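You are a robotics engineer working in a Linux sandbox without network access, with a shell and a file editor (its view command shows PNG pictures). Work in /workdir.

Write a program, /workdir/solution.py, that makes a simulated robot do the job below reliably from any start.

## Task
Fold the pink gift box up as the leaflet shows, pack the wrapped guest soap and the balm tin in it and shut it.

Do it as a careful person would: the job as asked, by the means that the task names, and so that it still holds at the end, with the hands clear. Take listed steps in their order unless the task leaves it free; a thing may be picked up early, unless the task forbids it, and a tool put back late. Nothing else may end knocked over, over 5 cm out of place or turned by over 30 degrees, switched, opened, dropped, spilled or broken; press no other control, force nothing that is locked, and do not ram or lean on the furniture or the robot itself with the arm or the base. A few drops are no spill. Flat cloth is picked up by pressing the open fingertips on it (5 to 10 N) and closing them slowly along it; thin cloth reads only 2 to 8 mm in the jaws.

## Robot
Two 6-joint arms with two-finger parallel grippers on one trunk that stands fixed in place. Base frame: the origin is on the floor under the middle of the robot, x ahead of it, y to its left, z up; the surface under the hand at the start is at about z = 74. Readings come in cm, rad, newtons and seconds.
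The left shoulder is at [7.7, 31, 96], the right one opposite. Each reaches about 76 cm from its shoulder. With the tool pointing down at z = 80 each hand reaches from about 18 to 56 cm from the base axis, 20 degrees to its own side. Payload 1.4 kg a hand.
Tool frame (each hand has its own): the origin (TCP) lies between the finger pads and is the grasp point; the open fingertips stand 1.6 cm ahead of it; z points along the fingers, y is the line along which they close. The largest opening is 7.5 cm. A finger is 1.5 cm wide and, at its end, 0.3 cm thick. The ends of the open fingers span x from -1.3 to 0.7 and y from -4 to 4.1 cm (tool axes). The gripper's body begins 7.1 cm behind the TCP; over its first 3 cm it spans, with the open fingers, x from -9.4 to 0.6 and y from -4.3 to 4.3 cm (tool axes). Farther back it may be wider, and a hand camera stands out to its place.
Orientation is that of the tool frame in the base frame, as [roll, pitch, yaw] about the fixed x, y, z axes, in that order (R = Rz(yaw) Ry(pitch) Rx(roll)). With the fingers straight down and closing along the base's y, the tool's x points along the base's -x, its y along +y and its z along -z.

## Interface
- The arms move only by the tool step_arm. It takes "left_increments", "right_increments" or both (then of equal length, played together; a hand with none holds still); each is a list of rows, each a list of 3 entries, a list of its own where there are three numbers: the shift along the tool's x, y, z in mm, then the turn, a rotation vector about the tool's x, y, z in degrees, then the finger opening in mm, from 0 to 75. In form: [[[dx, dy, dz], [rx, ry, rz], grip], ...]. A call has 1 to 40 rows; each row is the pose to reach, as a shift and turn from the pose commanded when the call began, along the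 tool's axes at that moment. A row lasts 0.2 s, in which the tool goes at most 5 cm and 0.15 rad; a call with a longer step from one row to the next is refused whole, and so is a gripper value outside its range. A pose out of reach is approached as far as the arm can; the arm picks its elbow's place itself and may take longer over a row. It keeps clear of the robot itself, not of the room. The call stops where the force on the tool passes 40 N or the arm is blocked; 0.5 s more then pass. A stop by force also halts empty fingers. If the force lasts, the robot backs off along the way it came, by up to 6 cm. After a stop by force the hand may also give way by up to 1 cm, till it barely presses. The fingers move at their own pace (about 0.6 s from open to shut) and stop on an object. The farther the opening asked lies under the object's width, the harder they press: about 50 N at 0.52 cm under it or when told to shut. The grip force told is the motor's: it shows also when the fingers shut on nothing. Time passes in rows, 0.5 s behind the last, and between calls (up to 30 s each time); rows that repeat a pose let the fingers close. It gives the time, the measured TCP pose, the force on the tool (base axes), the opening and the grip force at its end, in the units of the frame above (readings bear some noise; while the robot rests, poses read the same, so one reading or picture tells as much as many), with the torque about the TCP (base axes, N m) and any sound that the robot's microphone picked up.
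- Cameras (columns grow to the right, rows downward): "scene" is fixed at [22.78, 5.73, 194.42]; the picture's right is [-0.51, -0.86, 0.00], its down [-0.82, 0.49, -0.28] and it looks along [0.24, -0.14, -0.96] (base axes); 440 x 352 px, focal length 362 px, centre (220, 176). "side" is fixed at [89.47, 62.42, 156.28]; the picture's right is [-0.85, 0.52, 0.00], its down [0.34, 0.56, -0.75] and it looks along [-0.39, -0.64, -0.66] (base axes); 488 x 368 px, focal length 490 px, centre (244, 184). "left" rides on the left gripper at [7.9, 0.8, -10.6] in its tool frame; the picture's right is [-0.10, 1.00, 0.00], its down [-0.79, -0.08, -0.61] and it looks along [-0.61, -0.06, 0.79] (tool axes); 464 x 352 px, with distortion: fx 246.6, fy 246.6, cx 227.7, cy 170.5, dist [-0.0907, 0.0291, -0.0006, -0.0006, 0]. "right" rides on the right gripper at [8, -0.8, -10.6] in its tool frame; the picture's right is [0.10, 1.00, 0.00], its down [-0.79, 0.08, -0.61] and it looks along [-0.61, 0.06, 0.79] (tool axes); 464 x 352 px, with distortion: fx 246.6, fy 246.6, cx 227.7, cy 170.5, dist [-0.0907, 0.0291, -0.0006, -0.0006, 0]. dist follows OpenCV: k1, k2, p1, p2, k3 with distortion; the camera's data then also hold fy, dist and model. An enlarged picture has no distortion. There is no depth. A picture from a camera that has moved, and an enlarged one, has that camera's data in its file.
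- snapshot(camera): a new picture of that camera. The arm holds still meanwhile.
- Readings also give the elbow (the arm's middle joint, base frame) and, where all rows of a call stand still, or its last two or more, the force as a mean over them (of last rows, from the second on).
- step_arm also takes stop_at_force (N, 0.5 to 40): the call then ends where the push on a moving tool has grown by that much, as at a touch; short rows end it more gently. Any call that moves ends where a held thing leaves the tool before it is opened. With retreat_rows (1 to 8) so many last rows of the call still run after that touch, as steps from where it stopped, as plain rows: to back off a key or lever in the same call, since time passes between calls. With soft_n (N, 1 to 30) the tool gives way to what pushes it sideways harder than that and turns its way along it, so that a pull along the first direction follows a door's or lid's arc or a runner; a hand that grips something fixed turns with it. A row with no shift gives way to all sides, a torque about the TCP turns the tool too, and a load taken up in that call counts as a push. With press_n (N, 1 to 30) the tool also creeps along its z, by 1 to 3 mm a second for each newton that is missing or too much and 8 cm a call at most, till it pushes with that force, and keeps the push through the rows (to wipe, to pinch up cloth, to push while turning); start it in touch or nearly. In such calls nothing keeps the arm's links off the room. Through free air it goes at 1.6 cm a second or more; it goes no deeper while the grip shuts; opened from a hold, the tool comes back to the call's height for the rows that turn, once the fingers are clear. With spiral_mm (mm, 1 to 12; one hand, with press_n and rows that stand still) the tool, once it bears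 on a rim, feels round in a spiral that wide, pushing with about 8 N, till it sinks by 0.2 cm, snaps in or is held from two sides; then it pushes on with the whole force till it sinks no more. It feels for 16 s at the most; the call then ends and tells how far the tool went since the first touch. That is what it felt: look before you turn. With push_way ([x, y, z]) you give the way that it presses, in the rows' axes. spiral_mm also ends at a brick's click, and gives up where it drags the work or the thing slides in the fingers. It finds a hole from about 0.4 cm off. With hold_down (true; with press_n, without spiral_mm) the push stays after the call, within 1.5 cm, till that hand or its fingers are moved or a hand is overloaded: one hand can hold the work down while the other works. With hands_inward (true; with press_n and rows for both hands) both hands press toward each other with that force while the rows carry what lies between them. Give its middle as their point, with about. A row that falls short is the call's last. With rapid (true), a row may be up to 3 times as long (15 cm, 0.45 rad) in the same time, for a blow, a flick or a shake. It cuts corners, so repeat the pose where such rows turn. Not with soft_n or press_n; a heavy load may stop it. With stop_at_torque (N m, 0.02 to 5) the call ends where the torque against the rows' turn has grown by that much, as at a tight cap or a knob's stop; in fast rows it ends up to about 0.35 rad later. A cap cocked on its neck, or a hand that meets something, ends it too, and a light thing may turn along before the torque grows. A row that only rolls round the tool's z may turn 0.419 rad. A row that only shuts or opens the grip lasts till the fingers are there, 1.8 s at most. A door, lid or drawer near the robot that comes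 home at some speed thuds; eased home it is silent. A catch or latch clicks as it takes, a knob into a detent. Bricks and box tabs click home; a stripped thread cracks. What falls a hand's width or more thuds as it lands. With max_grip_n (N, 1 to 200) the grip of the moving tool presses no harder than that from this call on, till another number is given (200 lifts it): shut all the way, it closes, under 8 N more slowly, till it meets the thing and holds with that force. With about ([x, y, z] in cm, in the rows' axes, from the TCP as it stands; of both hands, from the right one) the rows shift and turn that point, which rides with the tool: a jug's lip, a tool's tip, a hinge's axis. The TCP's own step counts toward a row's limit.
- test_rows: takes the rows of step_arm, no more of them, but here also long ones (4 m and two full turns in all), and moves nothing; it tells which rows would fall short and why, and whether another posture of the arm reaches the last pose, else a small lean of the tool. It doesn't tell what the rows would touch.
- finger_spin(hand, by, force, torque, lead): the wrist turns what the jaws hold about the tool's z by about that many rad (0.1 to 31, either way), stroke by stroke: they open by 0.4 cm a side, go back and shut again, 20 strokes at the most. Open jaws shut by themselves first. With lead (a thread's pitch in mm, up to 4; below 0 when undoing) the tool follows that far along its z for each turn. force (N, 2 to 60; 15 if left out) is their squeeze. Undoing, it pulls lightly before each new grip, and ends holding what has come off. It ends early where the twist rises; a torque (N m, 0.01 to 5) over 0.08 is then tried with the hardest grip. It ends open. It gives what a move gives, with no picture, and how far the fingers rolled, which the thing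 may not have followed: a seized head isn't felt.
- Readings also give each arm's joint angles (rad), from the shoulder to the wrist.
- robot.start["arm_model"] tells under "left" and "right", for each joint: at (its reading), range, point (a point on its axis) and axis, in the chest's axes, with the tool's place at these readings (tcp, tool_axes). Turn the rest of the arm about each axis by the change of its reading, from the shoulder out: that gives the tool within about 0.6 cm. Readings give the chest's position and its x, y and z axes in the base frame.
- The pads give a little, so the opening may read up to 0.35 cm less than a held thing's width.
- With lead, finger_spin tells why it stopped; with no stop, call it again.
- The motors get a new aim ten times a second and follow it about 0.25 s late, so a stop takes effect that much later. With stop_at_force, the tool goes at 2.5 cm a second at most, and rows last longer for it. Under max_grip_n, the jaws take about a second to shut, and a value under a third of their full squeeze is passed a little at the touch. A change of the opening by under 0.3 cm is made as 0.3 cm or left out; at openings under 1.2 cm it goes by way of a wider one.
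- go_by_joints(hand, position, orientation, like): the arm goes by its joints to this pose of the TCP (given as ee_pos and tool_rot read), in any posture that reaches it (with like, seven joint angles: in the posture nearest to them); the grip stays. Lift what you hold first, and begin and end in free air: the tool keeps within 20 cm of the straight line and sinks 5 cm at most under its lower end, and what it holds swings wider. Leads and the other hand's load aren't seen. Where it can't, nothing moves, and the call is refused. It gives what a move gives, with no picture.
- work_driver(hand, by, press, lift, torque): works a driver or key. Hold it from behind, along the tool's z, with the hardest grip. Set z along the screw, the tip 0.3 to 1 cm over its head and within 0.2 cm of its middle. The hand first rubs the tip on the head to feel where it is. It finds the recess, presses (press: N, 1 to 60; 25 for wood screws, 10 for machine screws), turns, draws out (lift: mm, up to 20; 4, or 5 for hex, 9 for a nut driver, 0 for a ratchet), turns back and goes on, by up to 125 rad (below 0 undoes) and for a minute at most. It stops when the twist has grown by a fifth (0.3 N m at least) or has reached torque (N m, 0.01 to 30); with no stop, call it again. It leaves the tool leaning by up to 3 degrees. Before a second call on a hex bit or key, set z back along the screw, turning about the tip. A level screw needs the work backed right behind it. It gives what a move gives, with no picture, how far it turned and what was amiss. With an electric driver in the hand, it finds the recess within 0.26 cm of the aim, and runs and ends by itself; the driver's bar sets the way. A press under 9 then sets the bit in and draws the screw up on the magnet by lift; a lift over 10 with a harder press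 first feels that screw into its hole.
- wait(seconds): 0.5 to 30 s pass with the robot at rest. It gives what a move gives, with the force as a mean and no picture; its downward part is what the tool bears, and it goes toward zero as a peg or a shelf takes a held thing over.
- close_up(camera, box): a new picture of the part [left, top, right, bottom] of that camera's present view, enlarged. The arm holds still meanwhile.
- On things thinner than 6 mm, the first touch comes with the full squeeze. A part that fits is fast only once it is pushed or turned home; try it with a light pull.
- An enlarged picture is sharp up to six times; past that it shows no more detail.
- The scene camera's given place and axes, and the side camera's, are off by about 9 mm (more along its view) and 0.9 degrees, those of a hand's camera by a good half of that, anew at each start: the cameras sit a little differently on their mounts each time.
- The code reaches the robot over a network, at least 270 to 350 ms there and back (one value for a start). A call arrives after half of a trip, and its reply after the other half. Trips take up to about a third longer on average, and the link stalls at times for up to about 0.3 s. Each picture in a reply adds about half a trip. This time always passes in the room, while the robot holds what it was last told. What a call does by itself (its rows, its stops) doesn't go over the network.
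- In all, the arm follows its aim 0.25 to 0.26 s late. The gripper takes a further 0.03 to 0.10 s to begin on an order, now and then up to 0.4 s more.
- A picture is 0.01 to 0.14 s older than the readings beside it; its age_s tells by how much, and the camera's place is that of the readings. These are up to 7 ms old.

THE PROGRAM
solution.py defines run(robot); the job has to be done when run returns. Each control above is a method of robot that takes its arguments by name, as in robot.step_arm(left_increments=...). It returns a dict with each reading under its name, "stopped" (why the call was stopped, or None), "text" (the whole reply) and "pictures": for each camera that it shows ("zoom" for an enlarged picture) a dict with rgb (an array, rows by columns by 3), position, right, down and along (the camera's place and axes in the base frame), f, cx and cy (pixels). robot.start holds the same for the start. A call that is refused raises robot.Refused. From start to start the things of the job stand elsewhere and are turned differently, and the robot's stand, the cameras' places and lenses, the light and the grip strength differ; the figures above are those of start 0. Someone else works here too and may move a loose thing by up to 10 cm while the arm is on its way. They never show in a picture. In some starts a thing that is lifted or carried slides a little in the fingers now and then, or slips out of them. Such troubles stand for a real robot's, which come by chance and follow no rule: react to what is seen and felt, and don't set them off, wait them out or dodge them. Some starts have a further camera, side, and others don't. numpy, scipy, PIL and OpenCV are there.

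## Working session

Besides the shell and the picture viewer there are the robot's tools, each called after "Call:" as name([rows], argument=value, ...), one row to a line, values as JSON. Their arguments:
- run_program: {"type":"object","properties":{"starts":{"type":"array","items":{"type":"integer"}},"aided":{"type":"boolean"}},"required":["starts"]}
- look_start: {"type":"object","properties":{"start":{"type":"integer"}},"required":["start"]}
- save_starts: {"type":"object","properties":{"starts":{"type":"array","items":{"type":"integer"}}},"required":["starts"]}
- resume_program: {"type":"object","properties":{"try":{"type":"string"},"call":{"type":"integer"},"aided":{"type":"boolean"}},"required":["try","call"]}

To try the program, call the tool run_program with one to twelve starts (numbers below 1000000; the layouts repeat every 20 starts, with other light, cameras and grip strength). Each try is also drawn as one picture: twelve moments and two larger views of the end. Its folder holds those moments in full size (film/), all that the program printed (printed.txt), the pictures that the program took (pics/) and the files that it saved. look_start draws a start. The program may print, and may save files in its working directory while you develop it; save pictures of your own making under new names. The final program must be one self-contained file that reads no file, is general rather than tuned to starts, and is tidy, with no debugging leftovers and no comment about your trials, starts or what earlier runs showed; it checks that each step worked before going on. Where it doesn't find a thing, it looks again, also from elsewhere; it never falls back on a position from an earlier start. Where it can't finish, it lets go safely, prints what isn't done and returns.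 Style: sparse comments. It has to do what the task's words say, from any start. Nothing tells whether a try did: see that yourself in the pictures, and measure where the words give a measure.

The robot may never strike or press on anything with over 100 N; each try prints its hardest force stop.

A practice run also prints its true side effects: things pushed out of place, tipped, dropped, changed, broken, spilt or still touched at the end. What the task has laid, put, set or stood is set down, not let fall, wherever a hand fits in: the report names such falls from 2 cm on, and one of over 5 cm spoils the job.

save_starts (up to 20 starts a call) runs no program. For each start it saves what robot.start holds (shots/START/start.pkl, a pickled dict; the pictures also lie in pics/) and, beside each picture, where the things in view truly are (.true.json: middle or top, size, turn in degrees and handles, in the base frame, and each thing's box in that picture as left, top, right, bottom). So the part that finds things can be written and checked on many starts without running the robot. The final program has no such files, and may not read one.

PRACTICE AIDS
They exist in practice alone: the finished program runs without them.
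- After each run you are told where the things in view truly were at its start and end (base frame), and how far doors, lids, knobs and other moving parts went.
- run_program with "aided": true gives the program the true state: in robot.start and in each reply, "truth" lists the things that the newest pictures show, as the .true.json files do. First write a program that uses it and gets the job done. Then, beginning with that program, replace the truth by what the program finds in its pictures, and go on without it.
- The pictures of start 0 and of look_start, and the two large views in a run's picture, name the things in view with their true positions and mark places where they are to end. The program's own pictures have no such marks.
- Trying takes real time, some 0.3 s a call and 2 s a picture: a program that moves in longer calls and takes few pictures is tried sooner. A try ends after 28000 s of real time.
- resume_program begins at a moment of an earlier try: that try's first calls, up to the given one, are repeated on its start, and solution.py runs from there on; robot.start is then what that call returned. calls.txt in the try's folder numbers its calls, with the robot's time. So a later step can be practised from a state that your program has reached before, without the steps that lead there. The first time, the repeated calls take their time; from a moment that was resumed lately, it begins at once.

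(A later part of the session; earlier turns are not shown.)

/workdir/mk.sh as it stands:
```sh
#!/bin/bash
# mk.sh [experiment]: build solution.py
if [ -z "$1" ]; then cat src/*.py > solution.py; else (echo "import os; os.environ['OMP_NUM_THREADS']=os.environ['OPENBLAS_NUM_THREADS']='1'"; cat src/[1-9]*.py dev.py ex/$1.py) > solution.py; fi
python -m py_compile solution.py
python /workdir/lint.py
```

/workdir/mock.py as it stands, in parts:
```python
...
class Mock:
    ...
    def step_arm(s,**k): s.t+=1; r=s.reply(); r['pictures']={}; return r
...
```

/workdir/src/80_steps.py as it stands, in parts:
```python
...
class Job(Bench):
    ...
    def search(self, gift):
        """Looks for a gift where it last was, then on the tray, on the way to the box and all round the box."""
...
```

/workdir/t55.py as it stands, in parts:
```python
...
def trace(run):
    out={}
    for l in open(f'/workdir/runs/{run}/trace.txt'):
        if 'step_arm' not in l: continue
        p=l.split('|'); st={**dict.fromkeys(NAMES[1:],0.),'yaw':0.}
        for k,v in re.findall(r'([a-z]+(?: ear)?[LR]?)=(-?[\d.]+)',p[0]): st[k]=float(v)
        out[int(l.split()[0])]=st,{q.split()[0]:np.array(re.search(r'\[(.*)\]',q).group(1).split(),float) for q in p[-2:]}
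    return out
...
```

```bash
cd /workdir && ./lg.py '08[78]:*' 'roll_side|lock_side|pinch_side' 230 full | sed 's/room //; s/_side//' | cut -c1-300
```

```text
== 087_start12
roll innerL carry [44 -15 12]  => front=86 back=70 x=44.1 y=-15.6 yaw=10.9 [n503]
[1.2 2.8 1.3 0.2] [1.4 5.5 0.9 1.2] 46/1/1 46/1/1 46/1/1 46/1/1 46/1/1 46/1/1 46/1/1 lag0.7 46/1/1 70/1/1 90/8/7 90/37/13 90/76/12 90/98/10 90/99/20 90/99/36 90/99/48 90/99/61 90/83/83 lag1.5 [539]>> heard: click, click  => front=88 back=89 feL=90 beL=90 oL=90 tL=81 iL=99 [n549]
lock topL  => [n568]
roll innerR [1.6 1.6 2 0.8] [1 2.2 1.3 2.7] 46/8/1 70/8/1 90/18/8 90/44/12 90/72/10 90/95/9 90/100/22 90/100/39 90/99/52 90/94/68 [650]>> stopped in row 2 (right hand): the held thing left the tool 90/72/102 lag0.9  => oR=90 tR=76 iR=103 [n668]
lock topR [673]>> heard: click, click  => back=89 tR=90 iR=89 [n686]
== 087_start13
roll innerL carry [42 -18 12]  => back=71 x=41.9 y=-18.2 yaw=11.7 [n610]
[0.8 2.3 0.7 0.3] [0.9 5 0.7 1.1] 44/3/1 44/3/1 44/3/1 44/3/1 44/3/1 44/3/1 44/3/1 lag0.8 44/3/1 68/3/1 90/7/5 90/42/12 90/79/9 90/99/10 90/100/19 90/100/34 90/100/48 90/98/63 90/80/88 lag1.7  => back=88 lid=-5 oL=51 tL=54 iL=62 [n656]
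roll innerL [0.7 2.4 0.7 0.8] [0.9 5.1 0.7 0.9] 51/54/62 51/54/62 51/54/62 51/54/62 51/54/62 51/54/62 51/54/62 lag0.9 52/54/62 84/47/66 89/60/69 87/68/78 88/72/81 89/72/92 89/74/98 lag1.4  => front=89 oL=90 tL=70 iL=109 [n698]
lock topL  => front=85 [n716]
pinch innerL  => [n738]
lock topL  => [n757]
pinch innerL  => tL=75 iL=104 [n778]
lock topL [784]>> heard: click, click  => front=88 back=88 tL=81 iL=98 [n797]
roll innerR [1.1 2.1 2 0.8] [1 2.4 1 2.7] 46/5/1 68/6/1 90/10/5 90/37/12 90/68/11 90/96/9 90/100/22 90/100/36 90/100/52 89/94/69 89/80/90 lag1.0 [877]>> heard: click, click  => feR=90 oR=90 tR=81 iR=98 [n887]
lock topR  => tR=90 iR=90 [n905]
== 087_start2
roll innerL [0.9 0.9 1.5 0.6] [2 2.9 1.5 1.6] 43/3/1 43/3/1 43/3/1 43/3/1 43/3/1 43/3/1 43/3/1 lag0.7 44/3/1 68/3/1 90/8/6 90/35/12 90/77/11 90/98/10 90/99/19 90/99/36 90/99/48 90/99/61 90/88/77 lag1.6 [610]>> heard: c => front=89 back=91 feL=90 beL=90 oL=90 tL=81 iL=98 [n621]
lock topL  => [n640]
roll innerR [1.7 1.1 2 0.8] [1.2 2.4 0.8 2.7] 45/7/1 69/7/1 90/14/6 90/40/12 90/70/10 90/95/9 90/99/22 90/99/39 90/99/53 90/98/63 90/84/83 lag1.0 [700]>> heard: click, click  => oR=90 tR=82 iR=98 [n712]
lock topR  => tR=91 iR=88 [n733]
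== 087_start6
roll innerL carry [36 -15 0]  => x=36.6 y=-15.3 [n458]
[0.5 1.2 2 0.5] [2 2.6 1.5 1.2] 44/6/1 44/6/1 44/6/1 44/6/1 44/6/1 44/6/1 44/6/1 lag0.7 46/6/1 70/6/1 90/13/6 90/39/13 90/72/12 90/96/10 89/98/21 89/99/36 90/99/50 90/99/62 90/86/79 lag1.5 [493]>> heard: click, click  => front=89 back=89 feL=90 oL=90 tL=80 iL=99 [n503]
lock topL  => tL=92 iL=87 [n522]
roll innerR [1.8 0.7 2 0.8] [1.3 2.6 1 0.7] 46/6/1 70/6/1 90/13/7 90/40/12 90/68/10 90/93/9 90/100/18 90/100/37 90/100/51 90/99/60 90/82/84 lag1.0 [583]>> heard: click, click  => oR=90 tR=82 iR=98 x=37.1 [n593]
lock topR  => tR=90 iR=89 [n612]
== 087_start7
roll innerL carry [36 -12 0]  => front=85 x=36.5 y=-12.5 [n451]
[0.5 0.9 1.5 0.5] [1.8 2.6 1.6 1.4] 46/1/1 46/1/1 46/1/1 46/1/1 46/1/1 46/1/1 46/1/1 lag0.6 46/1/1 69/1/1 90/8/6 90/39/12 90/79/10 90/98/10 90/99/20 90/99/35 90/99/49 90/99/61 90/82/85 lag1.7 [486]>> heard: click, click  => front=89 back=91 feL=90 beL=90 oL=90 tL=81 iL=98 [n497]
lock topL  => [n514]
roll innerR [1.6 1 2 0.8] [1.3 2.6 1.4 0.7] 44/7/1 69/7/1 90/14/6 90/38/12 90/68/12 90/95/10 90/99/19 90/99/37 90/99/52 89/95/66 90/80/87 lag0.9 [577]>> heard: click, click  => oR=90 tR=82 iR=98 [n587]
lock topR  => tR=90 iR=89 [n606]
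== 087_start9
roll innerL carry [36 -15 0]  => x=36.3 y=-15.4 [n508]
[0.7 0.9 1.3 0.3] [2 2.7 1.3 1.6] 44/4/1 44/4/1 44/4/1 44/4/1 44/4/1 44/4/1 44/4/1 lag0.6 44/4/1 68/4/1 90/11/6 90/39/12 90/72/11 90/98/10 90/99/19 90/99/35 90/99/48 90/98/62 90/86/79 lag1.5 [547]>> heard: click, click  => front=89 back=88 feL=90 oL=90 tL=81 iL=98 [n557]
lock topL  => [n574]
roll innerR [1.8 1.1 2 0.8] [1.2 2.3 0.8 2.7] 45/5/1 71/5/1 90/14/9 90/38/13 90/66/12 90/91/10 90/100/18 90/100/37 90/100/51 90/99/61 90/85/81 lag1.0 [638]>> stopped in row 2 (left hand): the force on the tool passed i => feR=90 oR=90 tR=81 iR=98 x=37.1 y=-16.4 [n655]
lock topR  => tR=90 iR=90 [n673]
== 088_start0
roll innerL carry [36 -15 0]  => y=-15.2 [n563]
[0.7 1 2 0.5] [2 2.7 1.4 1.6] 44/4/1 44/4/1 44/4/1 44/4/1 44/4/1 44/4/1 44/4/1 lag0.7 44/4/1 67/4/1 90/9/5 90/38/12 90/79/11 90/99/9 90/100/19 90/100/36 90/99/51 90/99/62 90/82/85 lag1.7  => back=89 oL=52 tL=54 iL=62 [n612]
roll innerL [1.3 1.2 2 0.8] [2 2.7 1.5 1.4] 52/54/62 52/54/62 52/54/62 52/54/62 52/54/62 52/54/62 52/54/62 lag0.8 52/56/63 82/48/66 90/60/68 87/67/78 88/72/82 90/77/89 [636]>> stopped in row 2 (left hand): the held thi => front=89 oL=90 tL=77 iL=102 [n652]
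lock topL [658]>> heard: click, click  => tL=90 iL=89 [n671]
roll innerR [1.8 0.9 2 0.8] [1.3 2.5 1.1 0.7] 46/7/1 70/7/1 90/13/6 90/37/13 90/66/12 90/94/10 90/99/23 90/99/37 90/98/49 90/98/62 90/80/88 lag1.0 [742]>> heard: click, click  => oR=90 tR=80 iR=99 [n753]
lock topR  => tR=91 iR=89 [n770]
== 088_start1
roll innerL carry [36 -21 12]  => back=67 x=36.9 yaw=11.1 [n513]
[0.5 0.8 0.4 0.5] [0.5 3.4 0.7 1.4] 44/4/1 44/4/1 44/4/1 44/4/1 44/4/1 44/4/1 44/4/1 lag0.9 45/4/1 69/5/1 90/8/4 90/38/11 90/71/10 90/99/8 90/99/15 90/99/30 90/100/46 90/99/58 [542]>> stopped in row 2 (left hand): the held th => front=89 back=88 lid=-23 feL=90 beL=90 oL=90 tL=80 iL=99 x=37.2 [n557]
lock topL  => tL=90 iL=90 [n575]
roll innerR [1.5 1.5 2 0.8] [1 2.2 1.2 2.7] 46/8/2 71/8/2 90/16/8 90/39/13 90/67/12 90/91/10 90/99/21 90/99/35 90/99/49 90/98/63 89/86/80 lag1.0  => oR=51 tR=54 iR=62 [n671]
roll innerR [2.5 2 2 0.8] [1 2.2 1.2 2.7] 51/55/63 81/48/66 85/61/71 86/65/75 89/73/80 90/76/85 [685]>> stopped in row 2 (right hand): the held thing left the tool 89/74/98 lag0.9 [689]>> heard: click, click  => feR=90 oR=90 tR=81 iR=98 [n699]
lock topR  => tR=90 iR=89 [n716]
== 088_start13
roll innerL carry [42 -18 12]  => back=72 x=41.8 y=-18.4 yaw=11.5 [n603]
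[0.4 2.2 0.5 0.7] [0.8 4.9 0.5 1.1] 44/3/1 44/3/1 44/3/1 44/3/1 44/3/1 44/3/1 44/3/1 lag0.8 44/3/1 68/3/1 90/8/5 90/42/11 90/79/10 90/99/10 90/100/30 90/100/36 90/100/50 90/98/63 90/79/89 lag1.8 [634]>> heard: click, click  => front=89 back=88 feL=90 oL=90 tL=81 iL=99 [n644]
lock topL  => tL=93 iL=86 [n664]
roll innerR [1.2 1.8 2 0.8] [1 2.2 0.9 2.7] 46/7/1 69/7/1 90/13/6 90/36/13 90/66/12 90/94/9 90/100/21 90/100/38 90/100/52 90/99/62 89/82/86 lag1.1  => feR=90 oR=90 tR=77 iR=102 x=38.8 [n761]
lock topR [766]>> heard: click, click  => back=89 tR=90 iR=90 [n780]
== 088_start2
== 088_start3
roll innerL [0.5 1 2 0.2] [0.8 3 0.9 1.2] 45/1/1 45/1/1 45/1/1 45/1/1 45/1/1 45/1/1 45/1/1 lag0.7 46/1/1 71/1/1 90/8/7 90/37/12 90/75/12 90/98/10 90/99/22 90/99/38 90/99/51 90/99/60 90/84/81 lag1.4 [506]>> heard: click => front=89 back=91 feL=90 beL=90 oL=90 tL=80 iL=99 [n515]
lock topL  => tL=93 iL=86 [n533]
roll innerR [1.5 1 2 0.8] [1 2 0.9 2.7] 46/7/1 71/7/1 90/15/7 90/37/13 90/67/12 90/90/9 90/99/19 90/99/36 89/98/52 90/99/61 90/81/87 lag1.1 [595]>> heard: click, click  => oR=90 tR=82 iR=97 [n608]
lock topR  => tR=91 iR=88 [n626]
== 088_start9
roll innerL carry [36 -15 0]  => y=-15.5 [n528]
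[0.6 0.9 1.5 0.2] [2 2.7 1.4 1.6] 45/4/1 45/4/1 45/4/1 45/4/1 45/4/1 45/4/1 45/4/1 lag0.7 45/4/1 69/4/1 90/10/6 90/34/13 90/73/12 90/98/10 90/99/19 90/99/34 90/99/48 90/92/71 90/86/78 lag1.4  => front=89 back=91 oL=90 tL=69 iL=109 [n578]
lock topL  => front=86 [n597]
pinch innerL err616 lid+70 tuck-17 feL-33 beL-108 wL+83 oL+21 tL+61 beR-106 wR+85 oR+102 tR+83 x+6.1 y+1.0 yaw+2.3 UNCLEAR err622 back-85 lid+6 feL-19 beL-87 wL+109 oL+29 feR-25 beR-86 wR+96 oR+80 tR+26 x+5.4 y+1.6 yaw-2.3  => 
```

```bash
cd /workdir && cat tq.sh; cat > t59.py <<'E'
# t59.py RUN_start a b side : squeeze trace
import sys,re
a=sys.argv[1:]
for i in range(0,len(a),4):
    r,n0,n1,k=a[i],int(a[i+1]),int(a[i+2]),a[i+3]; print(r,k,end=': ')
    for l in open(f'/workdir/runs/{r}/trace.txt'):
        n=int(l.split()[0])
        if n0<=n<=n1 and 'step_arm' in l:
            p=l.split('|'); st={k:float(v) for k,v in re.findall(r'([a-z]+(?: ear)?[LR]?)=(-?[\d.]+)',p[0])}
            h=p[-2] if k=='L' else p[-1]; z=re.search(r'\[(.*)\]',h).group(1).split()
            print('%d %.0f/%.0f/%.0f f%.0f b%.0f %s %s y%s z%s'%(n,st.get('outer'+k,0),st.get('top'+k,0),st.get('inner'+k,0),st['front'],st['back'],*h.split()[1:3],z[1],z[2]),end='\n   ')
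    print()
E
python t59.py 088_start0 590 604 L 088_start9 556 570 L 088_start3 502 509 L 088_start13 740 752 R
```

```text
#!/bin/sh
# tq.sh RUN a b side(L/R) hand(left/right)
python3 - "$@" <<'P'
import sys,re,glob
d=glob.glob('/workdir/runs/'+sys.argv[1]+'*')[0]; a,b=int(sys.argv[2]),int(sys.argv[3]); keys=sys.argv[4].split(','); hand=sys.argv[5]
for l in open(d+'/trace.txt'):
    n=int(l.split()[0])
    if a<=n<=b:
        head=l.split('|')[0].replace('back ear','be').replace('front ear','fe'); v=dict(re.findall(r'(\w+)=(\S+)',head))
        h=[p for p in l.split('|') if p.strip().startswith(hand)][0].strip()[len(hand):]
        print(n,' '.join(f'{k[:2]}{v.get(k,0)}' for k in keys),re.sub(' +',' ',h))
P
088_start0 L: 590 90/99/51 f89 b90 w3.00 g2 y-6.9 z78.8
   591 90/99/62 f89 b90 w2.22 g12 y-6.5 z78.8
   592 90/82/85 f89 b90 w1.77 g16 y-6.2 z78.8
   593 90/78/91 f89 b90 w1.59 g49 y-6.2 z78.8
   594 90/77/93 f89 b90 w1.56 g10 y-6. z78.8
   595 90/77/92 f89 b90 w1.59 g6 y-6. z78.7
   596 90/69/111 f89 b90 w0.87 g28 y-5.8 z78.8
   597 90/70/111 f89 b90 w0.87 g28 y-5.8 z78.8
   598 90/70/111 f89 b90 w0.87 g28 y-5.8 z78.7
   599 90/70/110 f89 b90 w0.87 g29 y-5.8 z78.8
   600 90/70/111 f89 b90 w0.87 g28 y-5.8 z78.8
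   601 90/70/110 f89 b90 w0.87 g28 y-5.7 z78.8
   602 89/75/92 f89 b90 w2.79 g0 y-5.9 z78.1
   603 52/54/62 f89 b90 w2.76 g0 y-5.6 z84.
   604 52/54/62 f86 b89 w2.76 g0 y-5.6 z84.
   
088_start9 L: 556 90/86/78 f89 b91 w1.82 g19 y-9.2 z79.7
   557 90/80/87 f89 b91 w1.61 g48 y-9.1 z79.6
   558 90/80/87 f89 b91 w1.65 g13 y-9.1 z79.6
   559 90/82/86 f89 b91 w1.69 g6 y-9.1 z79.5
   560 90/75/96 f89 b91 w1.43 g43 y-9. z79.6
   561 90/75/96 f89 b91 w1.44 g12 y-9.1 z79.6
   562 90/75/96 f89 b91 w1.48 g7 y-9. z79.5
   563 90/69/111 f89 b91 w0.87 g30 y-8.8 z79.6
   564 90/70/110 f89 b91 w0.87 g29 y-8.8 z79.5
   565 90/70/110 f89 b91 w0.87 g29 y-8.8 z79.5
   566 90/70/110 f89 b91 w0.87 g29 y-8.8 z79.6
   567 90/70/110 f89 b91 w0.87 g29 y-8.8 z79.5
   568 90/70/110 f89 b91 w0.87 g29 y-8.7 z79.5
   569 90/69/110 f89 b91 w2.77 g0 y-8.9 z79.4
   570 90/69/110 f89 b91 w2.77 g0 y-8.7 z84.8
   
088_start3 L: 502 90/78/90 f89 b91 w1.64 g14 y-11.8 z78.8
   503 90/78/90 f89 b91 w1.68 g7 y-11.8 z78.8
   504 90/76/104 f89 b91 w0.84 g57 y-11.5 z78.9
   505 90/76/104 f89 b91 w0.92 g14 y-11.4 z78.9
   506 90/80/100 f89 b91 w0.96 g7 y-11.5 z78.8
   507 90/80/99 f89 b91 w2.84 g0 y-11.6 z78.
   508 90/80/99 f89 b91 w2.84 g0 y-11.5 z84.2
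   509 90/80/99 f89 b91 w2.84 g0 y-11.5 z84.2
   
088_start13 R: 740 90/99/62 f89 b88 w2.23 g13 y-28. z79.3
   741 89/82/86 f89 b88 w1.69 g14 y-28.5 z79.2
   742 90/74/96 f89 b88 w1.44 g39 y-28.5 z79.2
   743 90/75/96 f89 b88 w1.48 g13 y-28.5 z79.2
   744 89/76/96 f89 b88 w1.55 g7 y-28.5 z78.9
   745 90/72/108 f88 b87 w0.86 g25 y-28.8 z78.9
   746 90/72/108 f88 b87 w0.86 g24 y-28.7 z78.9
   747 90/72/108 f88 b87 w0.86 g25 y-28.8 z78.8
   748 90/72/108 f88 b87 w0.86 g25 y-28.9 z78.9
   749 90/72/108 f88 b88 w0.86 g25 y-28.8 z78.9
   750 90/72/108 f88 b88 w0.86 g25 y-28.8 z78.9
   751 90/77/103 f88 b88 w2.77 g0 y-28.8 z78.9
   752 90/77/102 f88 b88 w2.77 g0 y-28.8 z85.
   
```

```bash
cd /workdir && cp -r src src_088 && sed -n '594,600p' runs/088_start0/calls.txt | cut -c1-200; python t59.py 088_start9 600 612 L 087_start13 722 732 L 087_start13 762 770 L
cat > ex/e60.py <<'E'
def run(robot):
    def go(grip, n=5, dz=0, **o):
        r = robot.step_arm(left_increments=[[[0, 0, dz], [0, 0, 0], grip]] * n, **o)
        T = {t['name']: t for t in r.get('truth', [])}
        a = ['%.0f' % t['now'] for k, t in T.items() if 'left' in k and 'now' in t and 'ear' not in k and 'wing' not in k]
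        print(grip, dz, o, 'w%.2f g%.0f z%.1f' % (r['left_width'], r['left_gripper_force'], r['left_ee_pos'][2]), a, 'CLICK' * ('click' in r['text']), r['stopped'] or '')
    go(0, max_grip_n=10)
    go(4, max_grip_n=10)
    go(4, max_grip_n=4)
    go(0, max_grip_n=4)
    go(0, dz=10, max_grip_n=4)
    go(13, 3, max_grip_n=200)
    go(0, 6, max_grip_n=200)
    go(0, max_grip_n=10)
    go(0, max_grip_n=4)
    go(0, dz=10, max_grip_n=4)
    go(28, 3, max_grip_n=200)
E
./mk.sh e60
```

```text
594 1439.1 s step_arm
595 1441.0 s step_arm
596 1443.0 s step_arm
597 1444.9 s step_arm
598 1446.8 s step_arm
599 1448.8 s step_arm
600 1450.7 s step_arm
088_start9 L: 600 90/70/109 f86 b91 w2.83 g0 y-8.6 z85.5
   602 90/70/109 f86 b91 w2.83 g0 y-8.6 z78.4
   603 90/70/110 f86 b91 w0.84 g51 y-8.6 z78.3
   604 90/70/110 f86 b91 w0.89 g13 y-8.5 z78.2
   605 90/71/109 f86 b91 w0.91 g6 y-8.5 z78.1
   606 90/71/109 f86 b91 w0.84 g51 y-8.5 z78.3
   607 90/71/109 f86 b91 w0.89 g13 y-8.5 z78.2
   608 90/72/108 f86 b91 w0.91 g6 y-8.5 z78.1
   609 89/71/90 f85 b90 w2.83 g0 y-8.6 z78.2
   610 88/71/88 f84 b84 w2.83 g1 y-8.3 z84.3
   612 88/71/88 f84 b84 w2.83 g1 y-8.3 z84.4
   
087_start13 L: 722 90/68/112 f85 b86 w0.83 g58 y-10.1 z78.1
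   723 90/68/112 f85 b86 w0.90 g12 y-10.1 z78.
   724 90/69/111 f85 b86 w0.94 g7 y-10. z77.9
   725 90/69/111 f85 b86 w0.83 g58 y-10.2 z78.2
   726 90/69/111 f85 b86 w0.90 g12 y-10.1 z78.
   727 90/71/109 f85 b86 w0.94 g7 y-10.1 z77.9
   728 90/70/109 f85 b86 w2.81 g0 y-10. z77.8
   729 90/70/109 f85 b86 w2.81 g0 y-9.9 z84.2
   731 90/70/109 f85 b86 w2.81 g0 y-10. z84.4
   732 90/70/109 f85 b86 w2.81 g0 y-10. z84.4
   
087_start13 L: 762 90/70/110 f85 b86 w0.83 g58 y-10.2 z78.
   763 90/70/110 f85 b86 w0.90 g11 y-10.2 z78.
   764 90/71/109 f85 b86 w0.94 g6 y-10.2 z77.9
   765 90/71/109 f85 b86 w0.83 g58 y-10.2 z78.
   766 90/71/109 f85 b86 w0.90 g12 y-10.2 z78.
   767 90/73/107 f85 b86 w0.94 g7 y-10.2 z77.9
   768 90/75/104 f85 b86 w2.81 g0 y-10. z77.9
   769 90/75/104 f85 b86 w2.81 g0 y-9.9 z84.2
   
```

Call:
resume_program(try="088_start0", call=598, aided=true)

```text
start 0: the program ran to its end; ended at 1467 s after 11 calls; force stops 0; side effects: gift box is still touched; gift box front is still touched; picture: runs/089_start0/film.png
truly, at the start (base frame, cm): pink gift box middle [34.4, -16.0, 74.1], turned -79.0 degrees; wrapped guest soap middle [47.0, 21.3, 75.4], turned -112.0 degrees; pink gift box inside top [34.8, -15.9, 74.3], turned -79.0 degrees; balm tin middle [43.5, 12.5, 75.3], turned -112.0 degrees; pink gift box back wall middle [43.3, -14.3, 74.1], turned to -0.0 degrees (shut 90.0, open 0.0); pink gift box front wall middle [25.5, -17.7, 74.1], turned to 0.0 degrees (shut 90.0, open 0.0); pink gift box right outer wall middle [36.7, -28.0, 74.1], turned to -0.0 degrees (shut 90.0, open 0.0); pink gift box right back ear middle [45.2, -25.1, 74.1], turned to 0.0 degrees (shut 90.0, open 0.0); pink gift box left outer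 wall middle [32.1, -3.9, 74.1], turned to -0.0 degrees (shut 90.0, open 0.0); pink gift box left back ear middle [41.1, -3.5, 74.1], turned to 0.0 degrees (shut 90.0, open 0.0); pink gift box right front ear middle [27.7, -28.5, 74.1], turned to -0.0 degrees (shut 90.0, open 0.0); pink gift box right wall top middle [37.4, -31.7, 74.1], turned to 0.0 degrees (shut 90.0, open 0.0); pink gift box left front ear middle [23.6, -6.8, 74.1], turned to -0.0 degrees (shut 90.0, open 0.0); pink gift box lid middle [52.0, -12.6, 74.1], turned to -0.0 degrees (shut 90.0, open 0.0); pink gift box left wall top middle [31.4, -0.3, 74.1], turned to 0.0 degrees (shut 90.0, open 0.0); pink gift box right inner wall middle [38.1, -35.3, 74.1], turned to 0.0 degrees (shut 90.0, open 0.0)
truly, at the end (base frame, cm): pink gift box middle [37.1, -14.6, 74.1], turned -90.0 degrees; wrapped guest soap middle [47.0, 21.3, 75.4], turned -112.0 degrees; pink gift box inside top [37.5, -14.6, 74.3], turned -90.0 degrees; balm tin middle [43.5, 12.5, 75.3], turned -112.0 degrees; pink gift box left front ear middle [33.9, -6.1, 77.5], turned to 89.5 degrees (shut 90.0, open 0.0); pink gift box left outer wall middle [37.0, -5.8, 77.6], turned to 89.7 degrees (shut 90.0, open 0.0); pink gift box left inner wall middle [37.0, -6.5, 77.7], turned to 101.7 degrees (shut 90.0, open 0.0); pink gift box right front ear middle [33.9, -23.2, 77.5], turned to 88.6 degrees (shut 90.0, open 0.0); pink gift box left back ear middle [40.2, -6.1, 77.4], turned to 89.5 degrees (shut 90.0, open 0.0); pink gift box left wall top middle [37.0, -6.1, 81.0], turned to 77.5 degrees (shut 90.0, open 0.0); pink gift box front wall middle [31.3, -14.6, 77.5], turned to 89.1 degrees (shut 90.0, open 0.0); pink gift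 box right back ear middle [40.2, -23.1, 77.4], turned to 90.1 degrees (shut 90.0, open 0.0); pink gift box right outer wall middle [37.1, -26.9, 74.2], turned to 0.5 degrees (shut 90.0, open 0.0); pink gift box back wall middle [42.7, -14.6, 77.6], turned to 89.8 degrees (shut 90.0, open 0.0); pink gift box left lid wing middle [43.2, -4.4, 86.4], turned to 0.4 degrees (shut 90.0, open 0.0); pink gift box right wall top middle [37.1, -30.6, 74.2], turned to -0.0 degrees (shut 90.0, open 0.0)
truly, parts that move: pink gift box back wall turns from 90 (shut) to 0 (open) degrees: -0 at the start, -0 to 152.1 on the way, 89.8 at the end; pink gift box front wall turns from 90 (shut) to 0 (open) degrees: 0 at the start, 0 to 144.8 on the way, 89.1 at the end; pink gift box right outer wall turns from 90 (shut) to 0 (open) degrees: -0 at the start, -0 to 0.6 on the way, 0.5 at the end; pink gift box right back ear turns from 90 (shut) to 0 (open) degrees: 0 at the start, -44.9 to 172 on the way, 90.1 at the end; pink gift box left outer wall turns from 90 (shut) to 0 (open) degrees: -0 at the start, -0.4 to 90.6 on the way, 89.7 at the end; pink gift box left back ear turns from 90 (shut) to 0 (open) degrees: 0 at the start, -44.9 to 171.3 on the way, 89.5 at the end; pink gift box right front ear turns from 90 (shut) to 0 (open) degrees: -0 at the start, -18.1 to 172 on the way, 88.6 at the end; pink gift box right wall top turns from 90 (shut) to 0 (open) degrees: 0 at the start, 0 to 0.2 on the way, -0 at the end
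0 0 {'max_grip_n': 10} w0.87 g28 z78.8 ['110', '90', '70']  
4 0 {'max_grip_n': 10} w0.87 g28 z78.8 ['110', '90', '70']  
4 0 {'max_grip_n': 4} w0.87 g28 z78.8 ['110', '90', '70']  
0 0 {'max_grip_n': 4} w0.87 g28 z78.7 ['110', '90', '70']  
0 10 {'max_grip_n': 4} w0.87 g28 z78.7 ['110', '90', '70']  
13 0 {'max_grip_n': 200} w1.29 g1 z76.2 ['90', '109', '69']  
0 0 {'max_grip_n': 200} w0.84 g50 z76.2 ['90', '111', '70']  
0 0 {'max_grip_n': 10} w0.90 g13 z76.2 ['90', '110', '70']  
0 0 {'max_grip_n': 4} w0.93 g6 z76.2 ['90', '109', '71']  
0 10 {'max_grip_n': 4} w0.93 g6 z76.1 ['90', '103', '77']  
28 0 {'max_grip_n': 200} w2.82 g0 z75.9 ['90', '102', '78']
```

```bash
cd /workdir; export OMP_NUM_THREADS=1 OPENBLAS_NUM_THREADS=1; python t58.py 088_start2 376 back_earL 088_start2 466 back_earR 088_start0 410 back_earL 088_start0 487 back_earR 088_start9 472 back_earR 088_start13 441 back_earL 2>&1 | sed 's/ z \[.*lag/ lag/; s/  */ /g'
```

```text
088_start2 376 back earL believed back 76
 b77 -12 yaw-2 [ 8. 12.3 -1.2] lag [-0.1 -0. 0.4]
 b81 20 yaw-2 [ 8. 12.3 -0.7] lag [0.8 0.1 0.3]
 b83 38 yaw-2 [ 7. 12.9 -0.4] lag [ 0.9 -0. 0.8]
 b83 52 yaw-2 [ 6.5 13.2 -0.2] lag [ 0.7 -0.2 0.8]
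 b77 65 yaw-2 [ 5.7 13. 0.4] lag [ 0.5 -0.1 0.9]
 b72 79 yaw-2 [ 5.5 12.9 0.8] lag [ 0.7 -0.2 1.1]
 b72 94 yaw-2 [ 5.5 12.7 1. ] lag [ 0.8 -0.1 1.5]
 b55 107 yaw-2 [ 5.2 12.4 1.3] lag [ 0.6 -0.2 1. ]
 b45 119 yaw-2 [ 5.5 12.1 1.7] lag [ 0.3 -0. 0.8]
 b43 103 yaw-4 [ 5.4 10.5 2.6] lag [ 0.2 -0.5 1.2]
 b46 80 yaw-4 [ 5. 10.3 2.7] lag [-0.3 -0.6 1.4]
088_start2 466 back earR believed back 57
 b67 -1 yaw-4 [ 7.1 -12.3 -1.4] lag [0.2 0.1 1. ]
 b69 24 yaw-4 [ 7.3 -11.7 -1.3] lag [ 0.5 -0.3 1. ]
 b76 48 yaw-4 [ 7. -12.6 -0.5] lag [ 0.9 -0.5 0.5]
 b72 54 yaw-4 [ 5.7 -13. 0.4] lag [ 0.8 -0.5 0.9]
 b68 62 yaw-4 [ 5. -13. 1.2] lag [ 0.8 -0.4 0.8]
 b48 76 yaw-4 [ 4.4 -12.7 1.6] lag [ 0.9 -0.4 0.9]
 b38 86 yaw-4 [ 4.7 -12.1 2.3] lag [ 0.7 -0.6 1. ]
 b27 82 yaw-1 [ 4.6 -11.3 3. ] lag [ 0.5 -0.4 0.8]
 b26 78 yaw1 [ 4.6 -10.7 3.1] lag [ 0.6 -0.1 0.6]
 b27 62 yaw2 [ 4.9 -8.4 3. ] lag [0.4 0.1 1.1]
 b37 44 yaw2 [ 5.1 -8.7 4. ] lag [ 0.1 -0.4 0.8]
088_start0 410 back earL believed back 77
 b78 -9 yaw1 [ 7.6 12.4 -1.3] lag [ 0.1 -0.3 0.8]
 b87 17 yaw1 [ 8.2 12.2 -0.7] lag [0.8 0.1 0.2]
 b87 39 yaw1 [ 7.3 12.7 -0.6] lag [ 0.9 -0. 0.6]
 b87 56 yaw1 [ 7.1 12.8 -0.4] lag [0.6 0. 0.5]
 b87 74 yaw1 [ 7.2 12.7 -0.2] lag [0.3 0. 0.1]
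 b87 97 yaw1 [ 7.4 12.6 -0.1] lag [0.4 0.1 0.3]
 b82 116 yaw1 [ 7.4 12.3 -0.2] lag [0.2 0. 0.2]
 b74 137 yaw1 [ 7.9 12.3 -0.2] lag [-0.2 0. -0.4]
 b74 155 yaw1 [ 7.9 12.2 -0.1] lag [-0.3 -0. -0.3]
 b74 171 yaw1 [ 7.9 12.4 -0.2] lag [-0.1 0.1 -0.4]
 b74 147 yaw1 [ 7.2 12.5 -0.2] lag [0.2 0.1 0.2]
088_start0 487 back earR believed back 74
 b79 -7 yaw1 [ 8.3 -11.9 -1.5] lag [ 0. -0.3 -0.1]
 b88 20 yaw1 [ 8.1 -11.8 -1.2] lag [ 0.5 -0.4 0.3]
 b92 32 yaw1 [ 8.4 -12.2 -0.7] lag [ 0.2 -0.2 -0.3]
 b92 59 yaw1 [ 7.8 -12.2 -0.6] lag [ 0.3 -0.5 0. ]
 b92 78 yaw1 [ 7.5 -12.3 -0.4] lag [ 0.2 -0.3 0.1]
 b87 99 yaw1 [ 7.9 -12.1 -0.2] lag [-0.1 -0.2 -0.1]
 b80 120 yaw1 [ 7.7 -12.1 -0.2] lag [-0.1 -0.2 0.1]
 b71 139 yaw1 [ 7.8 -12.2 -0.1] lag [-0.4 -0.1 -0.2]
 b66 154 yaw1 [ 7.7 -12.4 -0.3] lag [-0.2 -0. -0.3]
 b54 172 yaw1 [ 7.7 -12.1 -0.6] lag [-0.5 0.2 -0.3]
 b60 150 yaw1 [ 7.3 -12.3 -0.3] lag [-0.5 -0.1 -0.1]
088_start9 472 back earR believed back 76
 b83 -8 yaw-2 [ 8.2 -12. -1.9] lag [-0.1 -0. -0.1]
 b90 22 yaw-2 [ 8.2 -11.7 -1.1] lag [ 0.6 -0.4 0.2]
 b92 33 yaw-2 [ 8.5 -12.3 -0.8] lag [ 0.2 -0. -0.4]
 b92 57 yaw-2 [ 8.1 -12.4 -0.6] lag [ 0.3 -0.1 -0.2]
 b92 76 yaw-2 [ 7.8 -12.5 -0.4] lag [ 0.2 -0. -0.2]
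 b89 96 yaw-2 [ 8.1 -12.2 -0.1] lag [ 0.1 -0. -0.1]
 b81 117 yaw-2 [ 7.7 -12.2 -0.1] lag [-0.1 -0.1 0. ]
 b76 135 yaw-2 [ 7.9 -12.1 -0.1] lag [-0.2 0.1 -0.2]
 b63 148 yaw-2 [ 7.7 -12.3 -0.1] lag [-0.3 0.2 -0.5]
 b59 165 yaw-2 [ 7.7 -12.2 -0.3] lag [-0.2 0.3 -0.4]
 b62 142 yaw-2 [ 7.3 -12.6 -0.1] lag [-0.1 -0.1 -0.3]
088_start13 441 back earL believed back 79
 b80 -7 yaw1 [ 7.5 12.4 -1.5] lag [-0. -0.4 0.9]
 b87 22 yaw1 [ 7.4 12.1 -0.9] lag [1. 0.1 0.9]
 b89 36 yaw1 [ 7.7 12.3 -0.5] lag [0.6 0.2 0.4]
 b89 56 yaw1 [ 6.9 12.6 -0.4] lag [0.5 0. 0.8]
 b86 78 yaw1 [ 7. 12.7 -0.3] lag [0.4 0.2 0.2]
 b84 102 yaw1 [ 8. 12.4 -0.1] lag [-0.1 0.4 -0.5]
 b80 116 yaw1 [ 7.8 12.3 -0. ] lag [-0.2 0. -0.3]
 b72 135 yaw1 [ 7.3 12.2 -0.1] lag [-0.2 -0.2 0. ]
 b72 154 yaw1 [ 7.6 12.4 -0.2] lag [-0.1 -0.1 -0.2]
 b72 172 yaw1 [ 7.5 12.3 -0.2] lag [-0.2 -0.2 -0. ]
 b72 148 yaw1 [ 6.5 12.1 -0.2] lag [-0.1 -0.3 0.9]
```

```bash
cd /workdir && ./tq.sh 088_start1 513 546 back,lid,wingL,outerL,topL,innerL left | cut -c1-90 | awk 'NR%1==0' | sed -n '4,34p'; grep -i "tray" runs/088_start13/*.txt | head -5; ls runs/088_start13 | grep -v "ck_\|obs_"; ./lg.py '088:13' - 150 | cut -c1-220 | grep -v "fold_ear\|fold_wing"
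```

```text
516 ba67 li-27 wi0 ou44 to4 in1  w7.49 g0 [36.6 3.8 99.7]
517 ba67 li-27 wi0 ou44 to4 in1  w0.00 g0 [0]
518 ba67 li-27 wi0 ou44 to4 in1  w7.49 g0 [36.6 3.8 99.7]
519 ba67 li-27 wi0 ou44 to4 in1  w0.00 g0 [0]
520 ba67 li-27 wi0 ou44 to4 in1  w0.00 g31 [47.4 0.7 87.4]
521 ba67 li-27 wi0 ou44 to4 in1  w0.00 g31 [48.6 -7.9 83.5]
522 ba67 li-27 wi0 ou44 to4 in1  w0.00 g31 [48.6 -7.8 83.3]
523 ba67 li-27 wi0 ou44 to4 in1  w0.00 g32 [47.4 -7.8 83.4]
524 ba79 li-27 wi0 ou44 to4 in1  w0.00 g31 [45.5 -8.2 84.7]
525 ba91 li-27 wi0 ou44 to4 in1  w0.00 g32 [43.3 -8.5 85.4]
526 ba92 li-20 wi4 ou44 to4 in1  w0.00 g32 [41.4 -8.9 85.9]
527 ba92 li-20 wi3 ou44 to4 in1  w0.00 g31 [42.3 -8.9 86.4]
528 ba91 li-22 wi2 ou44 to4 in1  w0.00 g31 [43.4 -8.8 86.2]
529 ba88 li-22 wi2 ou44 to4 in1  w0.00 g31 [44.4 -8.3 85.3]
530 ba88 li-22 wi2 ou44 to4 in1  w1.01 g0 [32.8 3.2 88.4]
531 ba88 li-22 wi1 ou44 to4 in1  w1.01 g0 [32.4 -2.6 81.2]
532 ba88 li-22 wi1 ou45 to4 in1  w1.01 g0 [32.2 -4. 82. ]
533 ba88 li-22 wi1 ou69 to5 in1  w3.74 g0 [32.8 -7.2 83.6]
534 ba88 li-22 wi1 ou90 to8 in4  w6.52 g0 [ 33.6 -11.1 83.4]
535 ba88 li-22 wi1 ou90 to38 in11  w5.44 g0 [ 33.4 -12.5 81.9]
536 ba88 li-22 wi1 ou90 to71 in10  w6.01 g0 [ 33.3 -13. 81.2]
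537 ba88 li-22 wi1 ou90 to99 in8  w5.72 g0 [ 33.3 -13.8 80.5]
538 ba88 li-22 wi1 ou90 to99 in15  w4.86 g0 [ 33.5 -14.9 80.5]
539 ba88 li-22 wi1 ou90 to99 in30  w4.07 g1 [ 33.5 -14.8 80.1]
540 ba88 li-22 wi1 ou90 to100 in46  w3.02 g1 [ 33.4 -14.4 79.8]
541 ba88 li-22 wi1 ou90 to99 in58  w2.48 g2 [ 33.5 -14.1 79.4]
542 ba88 li-22 wi1 ou90 to73 in99  w1.37 g36 [ 33.4 -13.6 79.6]
543 ba88 li-22 wi1 ou89 to80 in88  w1.66 g5 [ 33.7 -13.6 79.4]
544 ba86 li-22 wi1 ou90 to74 in106  w0.86 g55 [ 33.5 -13.4 79.4]
545 ba86 li-22 wi1 ou90 to74 in106  w0.90 g14 [ 33.6 -13.3 79.3]
546 ba88 li-22 wi1 ou90 to80 in100  w0.94 g7 [ 33.6 -13.3 79.3]
calls.txt
film
film.png
gift_0837.pkl
gift_0909.pkl
log.txt
pics
printed.txt
solution.py
table.pkl
trace.txt
== 088_start13
cal x=32.6 y=-29.1 yaw=25.6 gauge [-0.5 0.36 0 0 0 -0.02] n 47 raise_wall back drag [39 -24 -100]  => x=37.3 y=-27.3 yaw=-11.4 [n61]
drag [39 -24 -100]  => x=35.2 y=-25.9 yaw=-47.3 [n75]
drag [39 -24 -100]  => x=36.6 y=-22.1 yaw=-70.1 [n89]
drag [39 -24 -100]  => x=38.9 y=-24.1 yaw=-93.9 [n105]
drag [39 -24 -100]  => yaw=-101.3 [n119]
r0.2/0.5 ~100>44 lag1.0  => back=44 lid=2 [n160]
crease_wall back drag [35 -24 -88]  => back=39 x=35.9 yaw=-86.8 [n173]
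drag [35 -24 -88]  => x=35.5 [n187]
r0.7/-0.3 ~136>136 lag0.5 141 lag0.5 ~145/2>145/-7 lag0.7 ~151>88 lag0.7  => back=88 lid=-6 tuck=-1 beL=-18 beR=-18 y=-21.9 [n233]
raise_wall front drag [43 -19 -38]  => back=80 x=41.2 y=-19.7 yaw=-41.7 [n249]
r0.4/-0.0 ~89>44 lag1.7  => front=44 x=41.7 yaw=-44.4 [n290]
crease_wall front r0.8/0.6 ~137>137 lag1.2 140 lag0.9 ~143>84 lag1.1  => front=84 x=43.6 y=-21.5 yaw=-51.1 [n323]
r1.0/1.1 ~26>7 lag2.9  => back=80 feL=12 x=41.1 y=-27.5 yaw=-16.1 [n366]
r1.2/0.6 ~165>86 lag1.0  => front=71 feL=86 [n411]
r0.6/0.9 ~168>89 lag0.7  => front=73 feR=87 [n485]
r0.6/0.3 ~172>93 lag0.9  => back=64 beR=90 [n531]
raise_side outerL carry [34 -30 0]  => back=66 x=34.3 y=-29.6 yaw=0.5 [n547]
r0.6/0.6 ~91>45 lag0.7  => oL=45 tL=3 [n589]
roll_side innerL carry [42 -18 12]  => back=72 x=41.8 y=-18.4 yaw=11.5 [n603]
r0.4/0.7 ~44/3/1>44/3/1 lag0.8 ~90/79/89>90/79/89 lag1.8 [634]>> heard: click, click  => front=89 back=88 feL=90 oL=90 tL=81 iL=99 [n644]
lock_side topL  => tL=93 iL=86 [n664]
raise_side outerR carry [38 -21 0]  => x=38.5 y=-20.8 yaw=1.4 [n681]
r0.8/0.5 ~90>45 lag0.9  => oR=44 tR=7 [n723]
roll_side innerR r0.9/0.8 ~89/82/86>89/82/86 lag1.1  => feR=90 oR=90 tR=77 iR=102 x=38.8 [n761]
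lock_side topR [766]>> heard: click, click  => back=89 tR=90 iR=90 [n780]
pack tin spot [0.1 -0.2] carry [36 -12 0]  => x=36.2 y=-12.5 [n798]
spot [0 -0]  => [n823]
spot [-0.4 0.1]  => [n833]
pack soap spot [-4.3 -12.6] carry [30 -9 0]  => x=30.6 y=-9.9 [n853]
carry [30 -9 0]  => [n870]
carry [30 -9 0]  => [n887]
carry [30 -9 0]  => [n905]
spot NONE spot [-0.3 -0.4] spot [0 -0.2]  => x=30.4 [n937]
spot [-0.2 -0] spot [-0.4 0.1]  => [n949]
r1.3/0.8 ~172>95 lag1.2  => back=89 lid=-2 wL=91 [n1019]
lower_lid lid carry [38 -14 12]  => x=38.1 y=-13.7 yaw=12.4 [n1066]
r0.4/0.4 1/-1 16/3 23/4 23/6 lag4.9 !! back off  => back=91 lid=10 tuck=2 [n1089]
lower_lid lid carry [40 -20 0]  => x=40.1 y=-19.8 yaw=0.9 [n1105]
r0.9/0.9 ~85/4>46/2 lag0.3  => lid=46 [n1132]
crease_tuck tuck r0.8/1.6 ~78/81>48/53 lag0.8  => lid=48 tuck=53 [n1163]
tuck_in tuck r0.8/1.6 ~58/126>76/100 lag1.2 92/88 92/88 92/88 92/88 92/88 lag3.0  => lid=92 tuck=88 x=41.2 [n1194]
 => 
```

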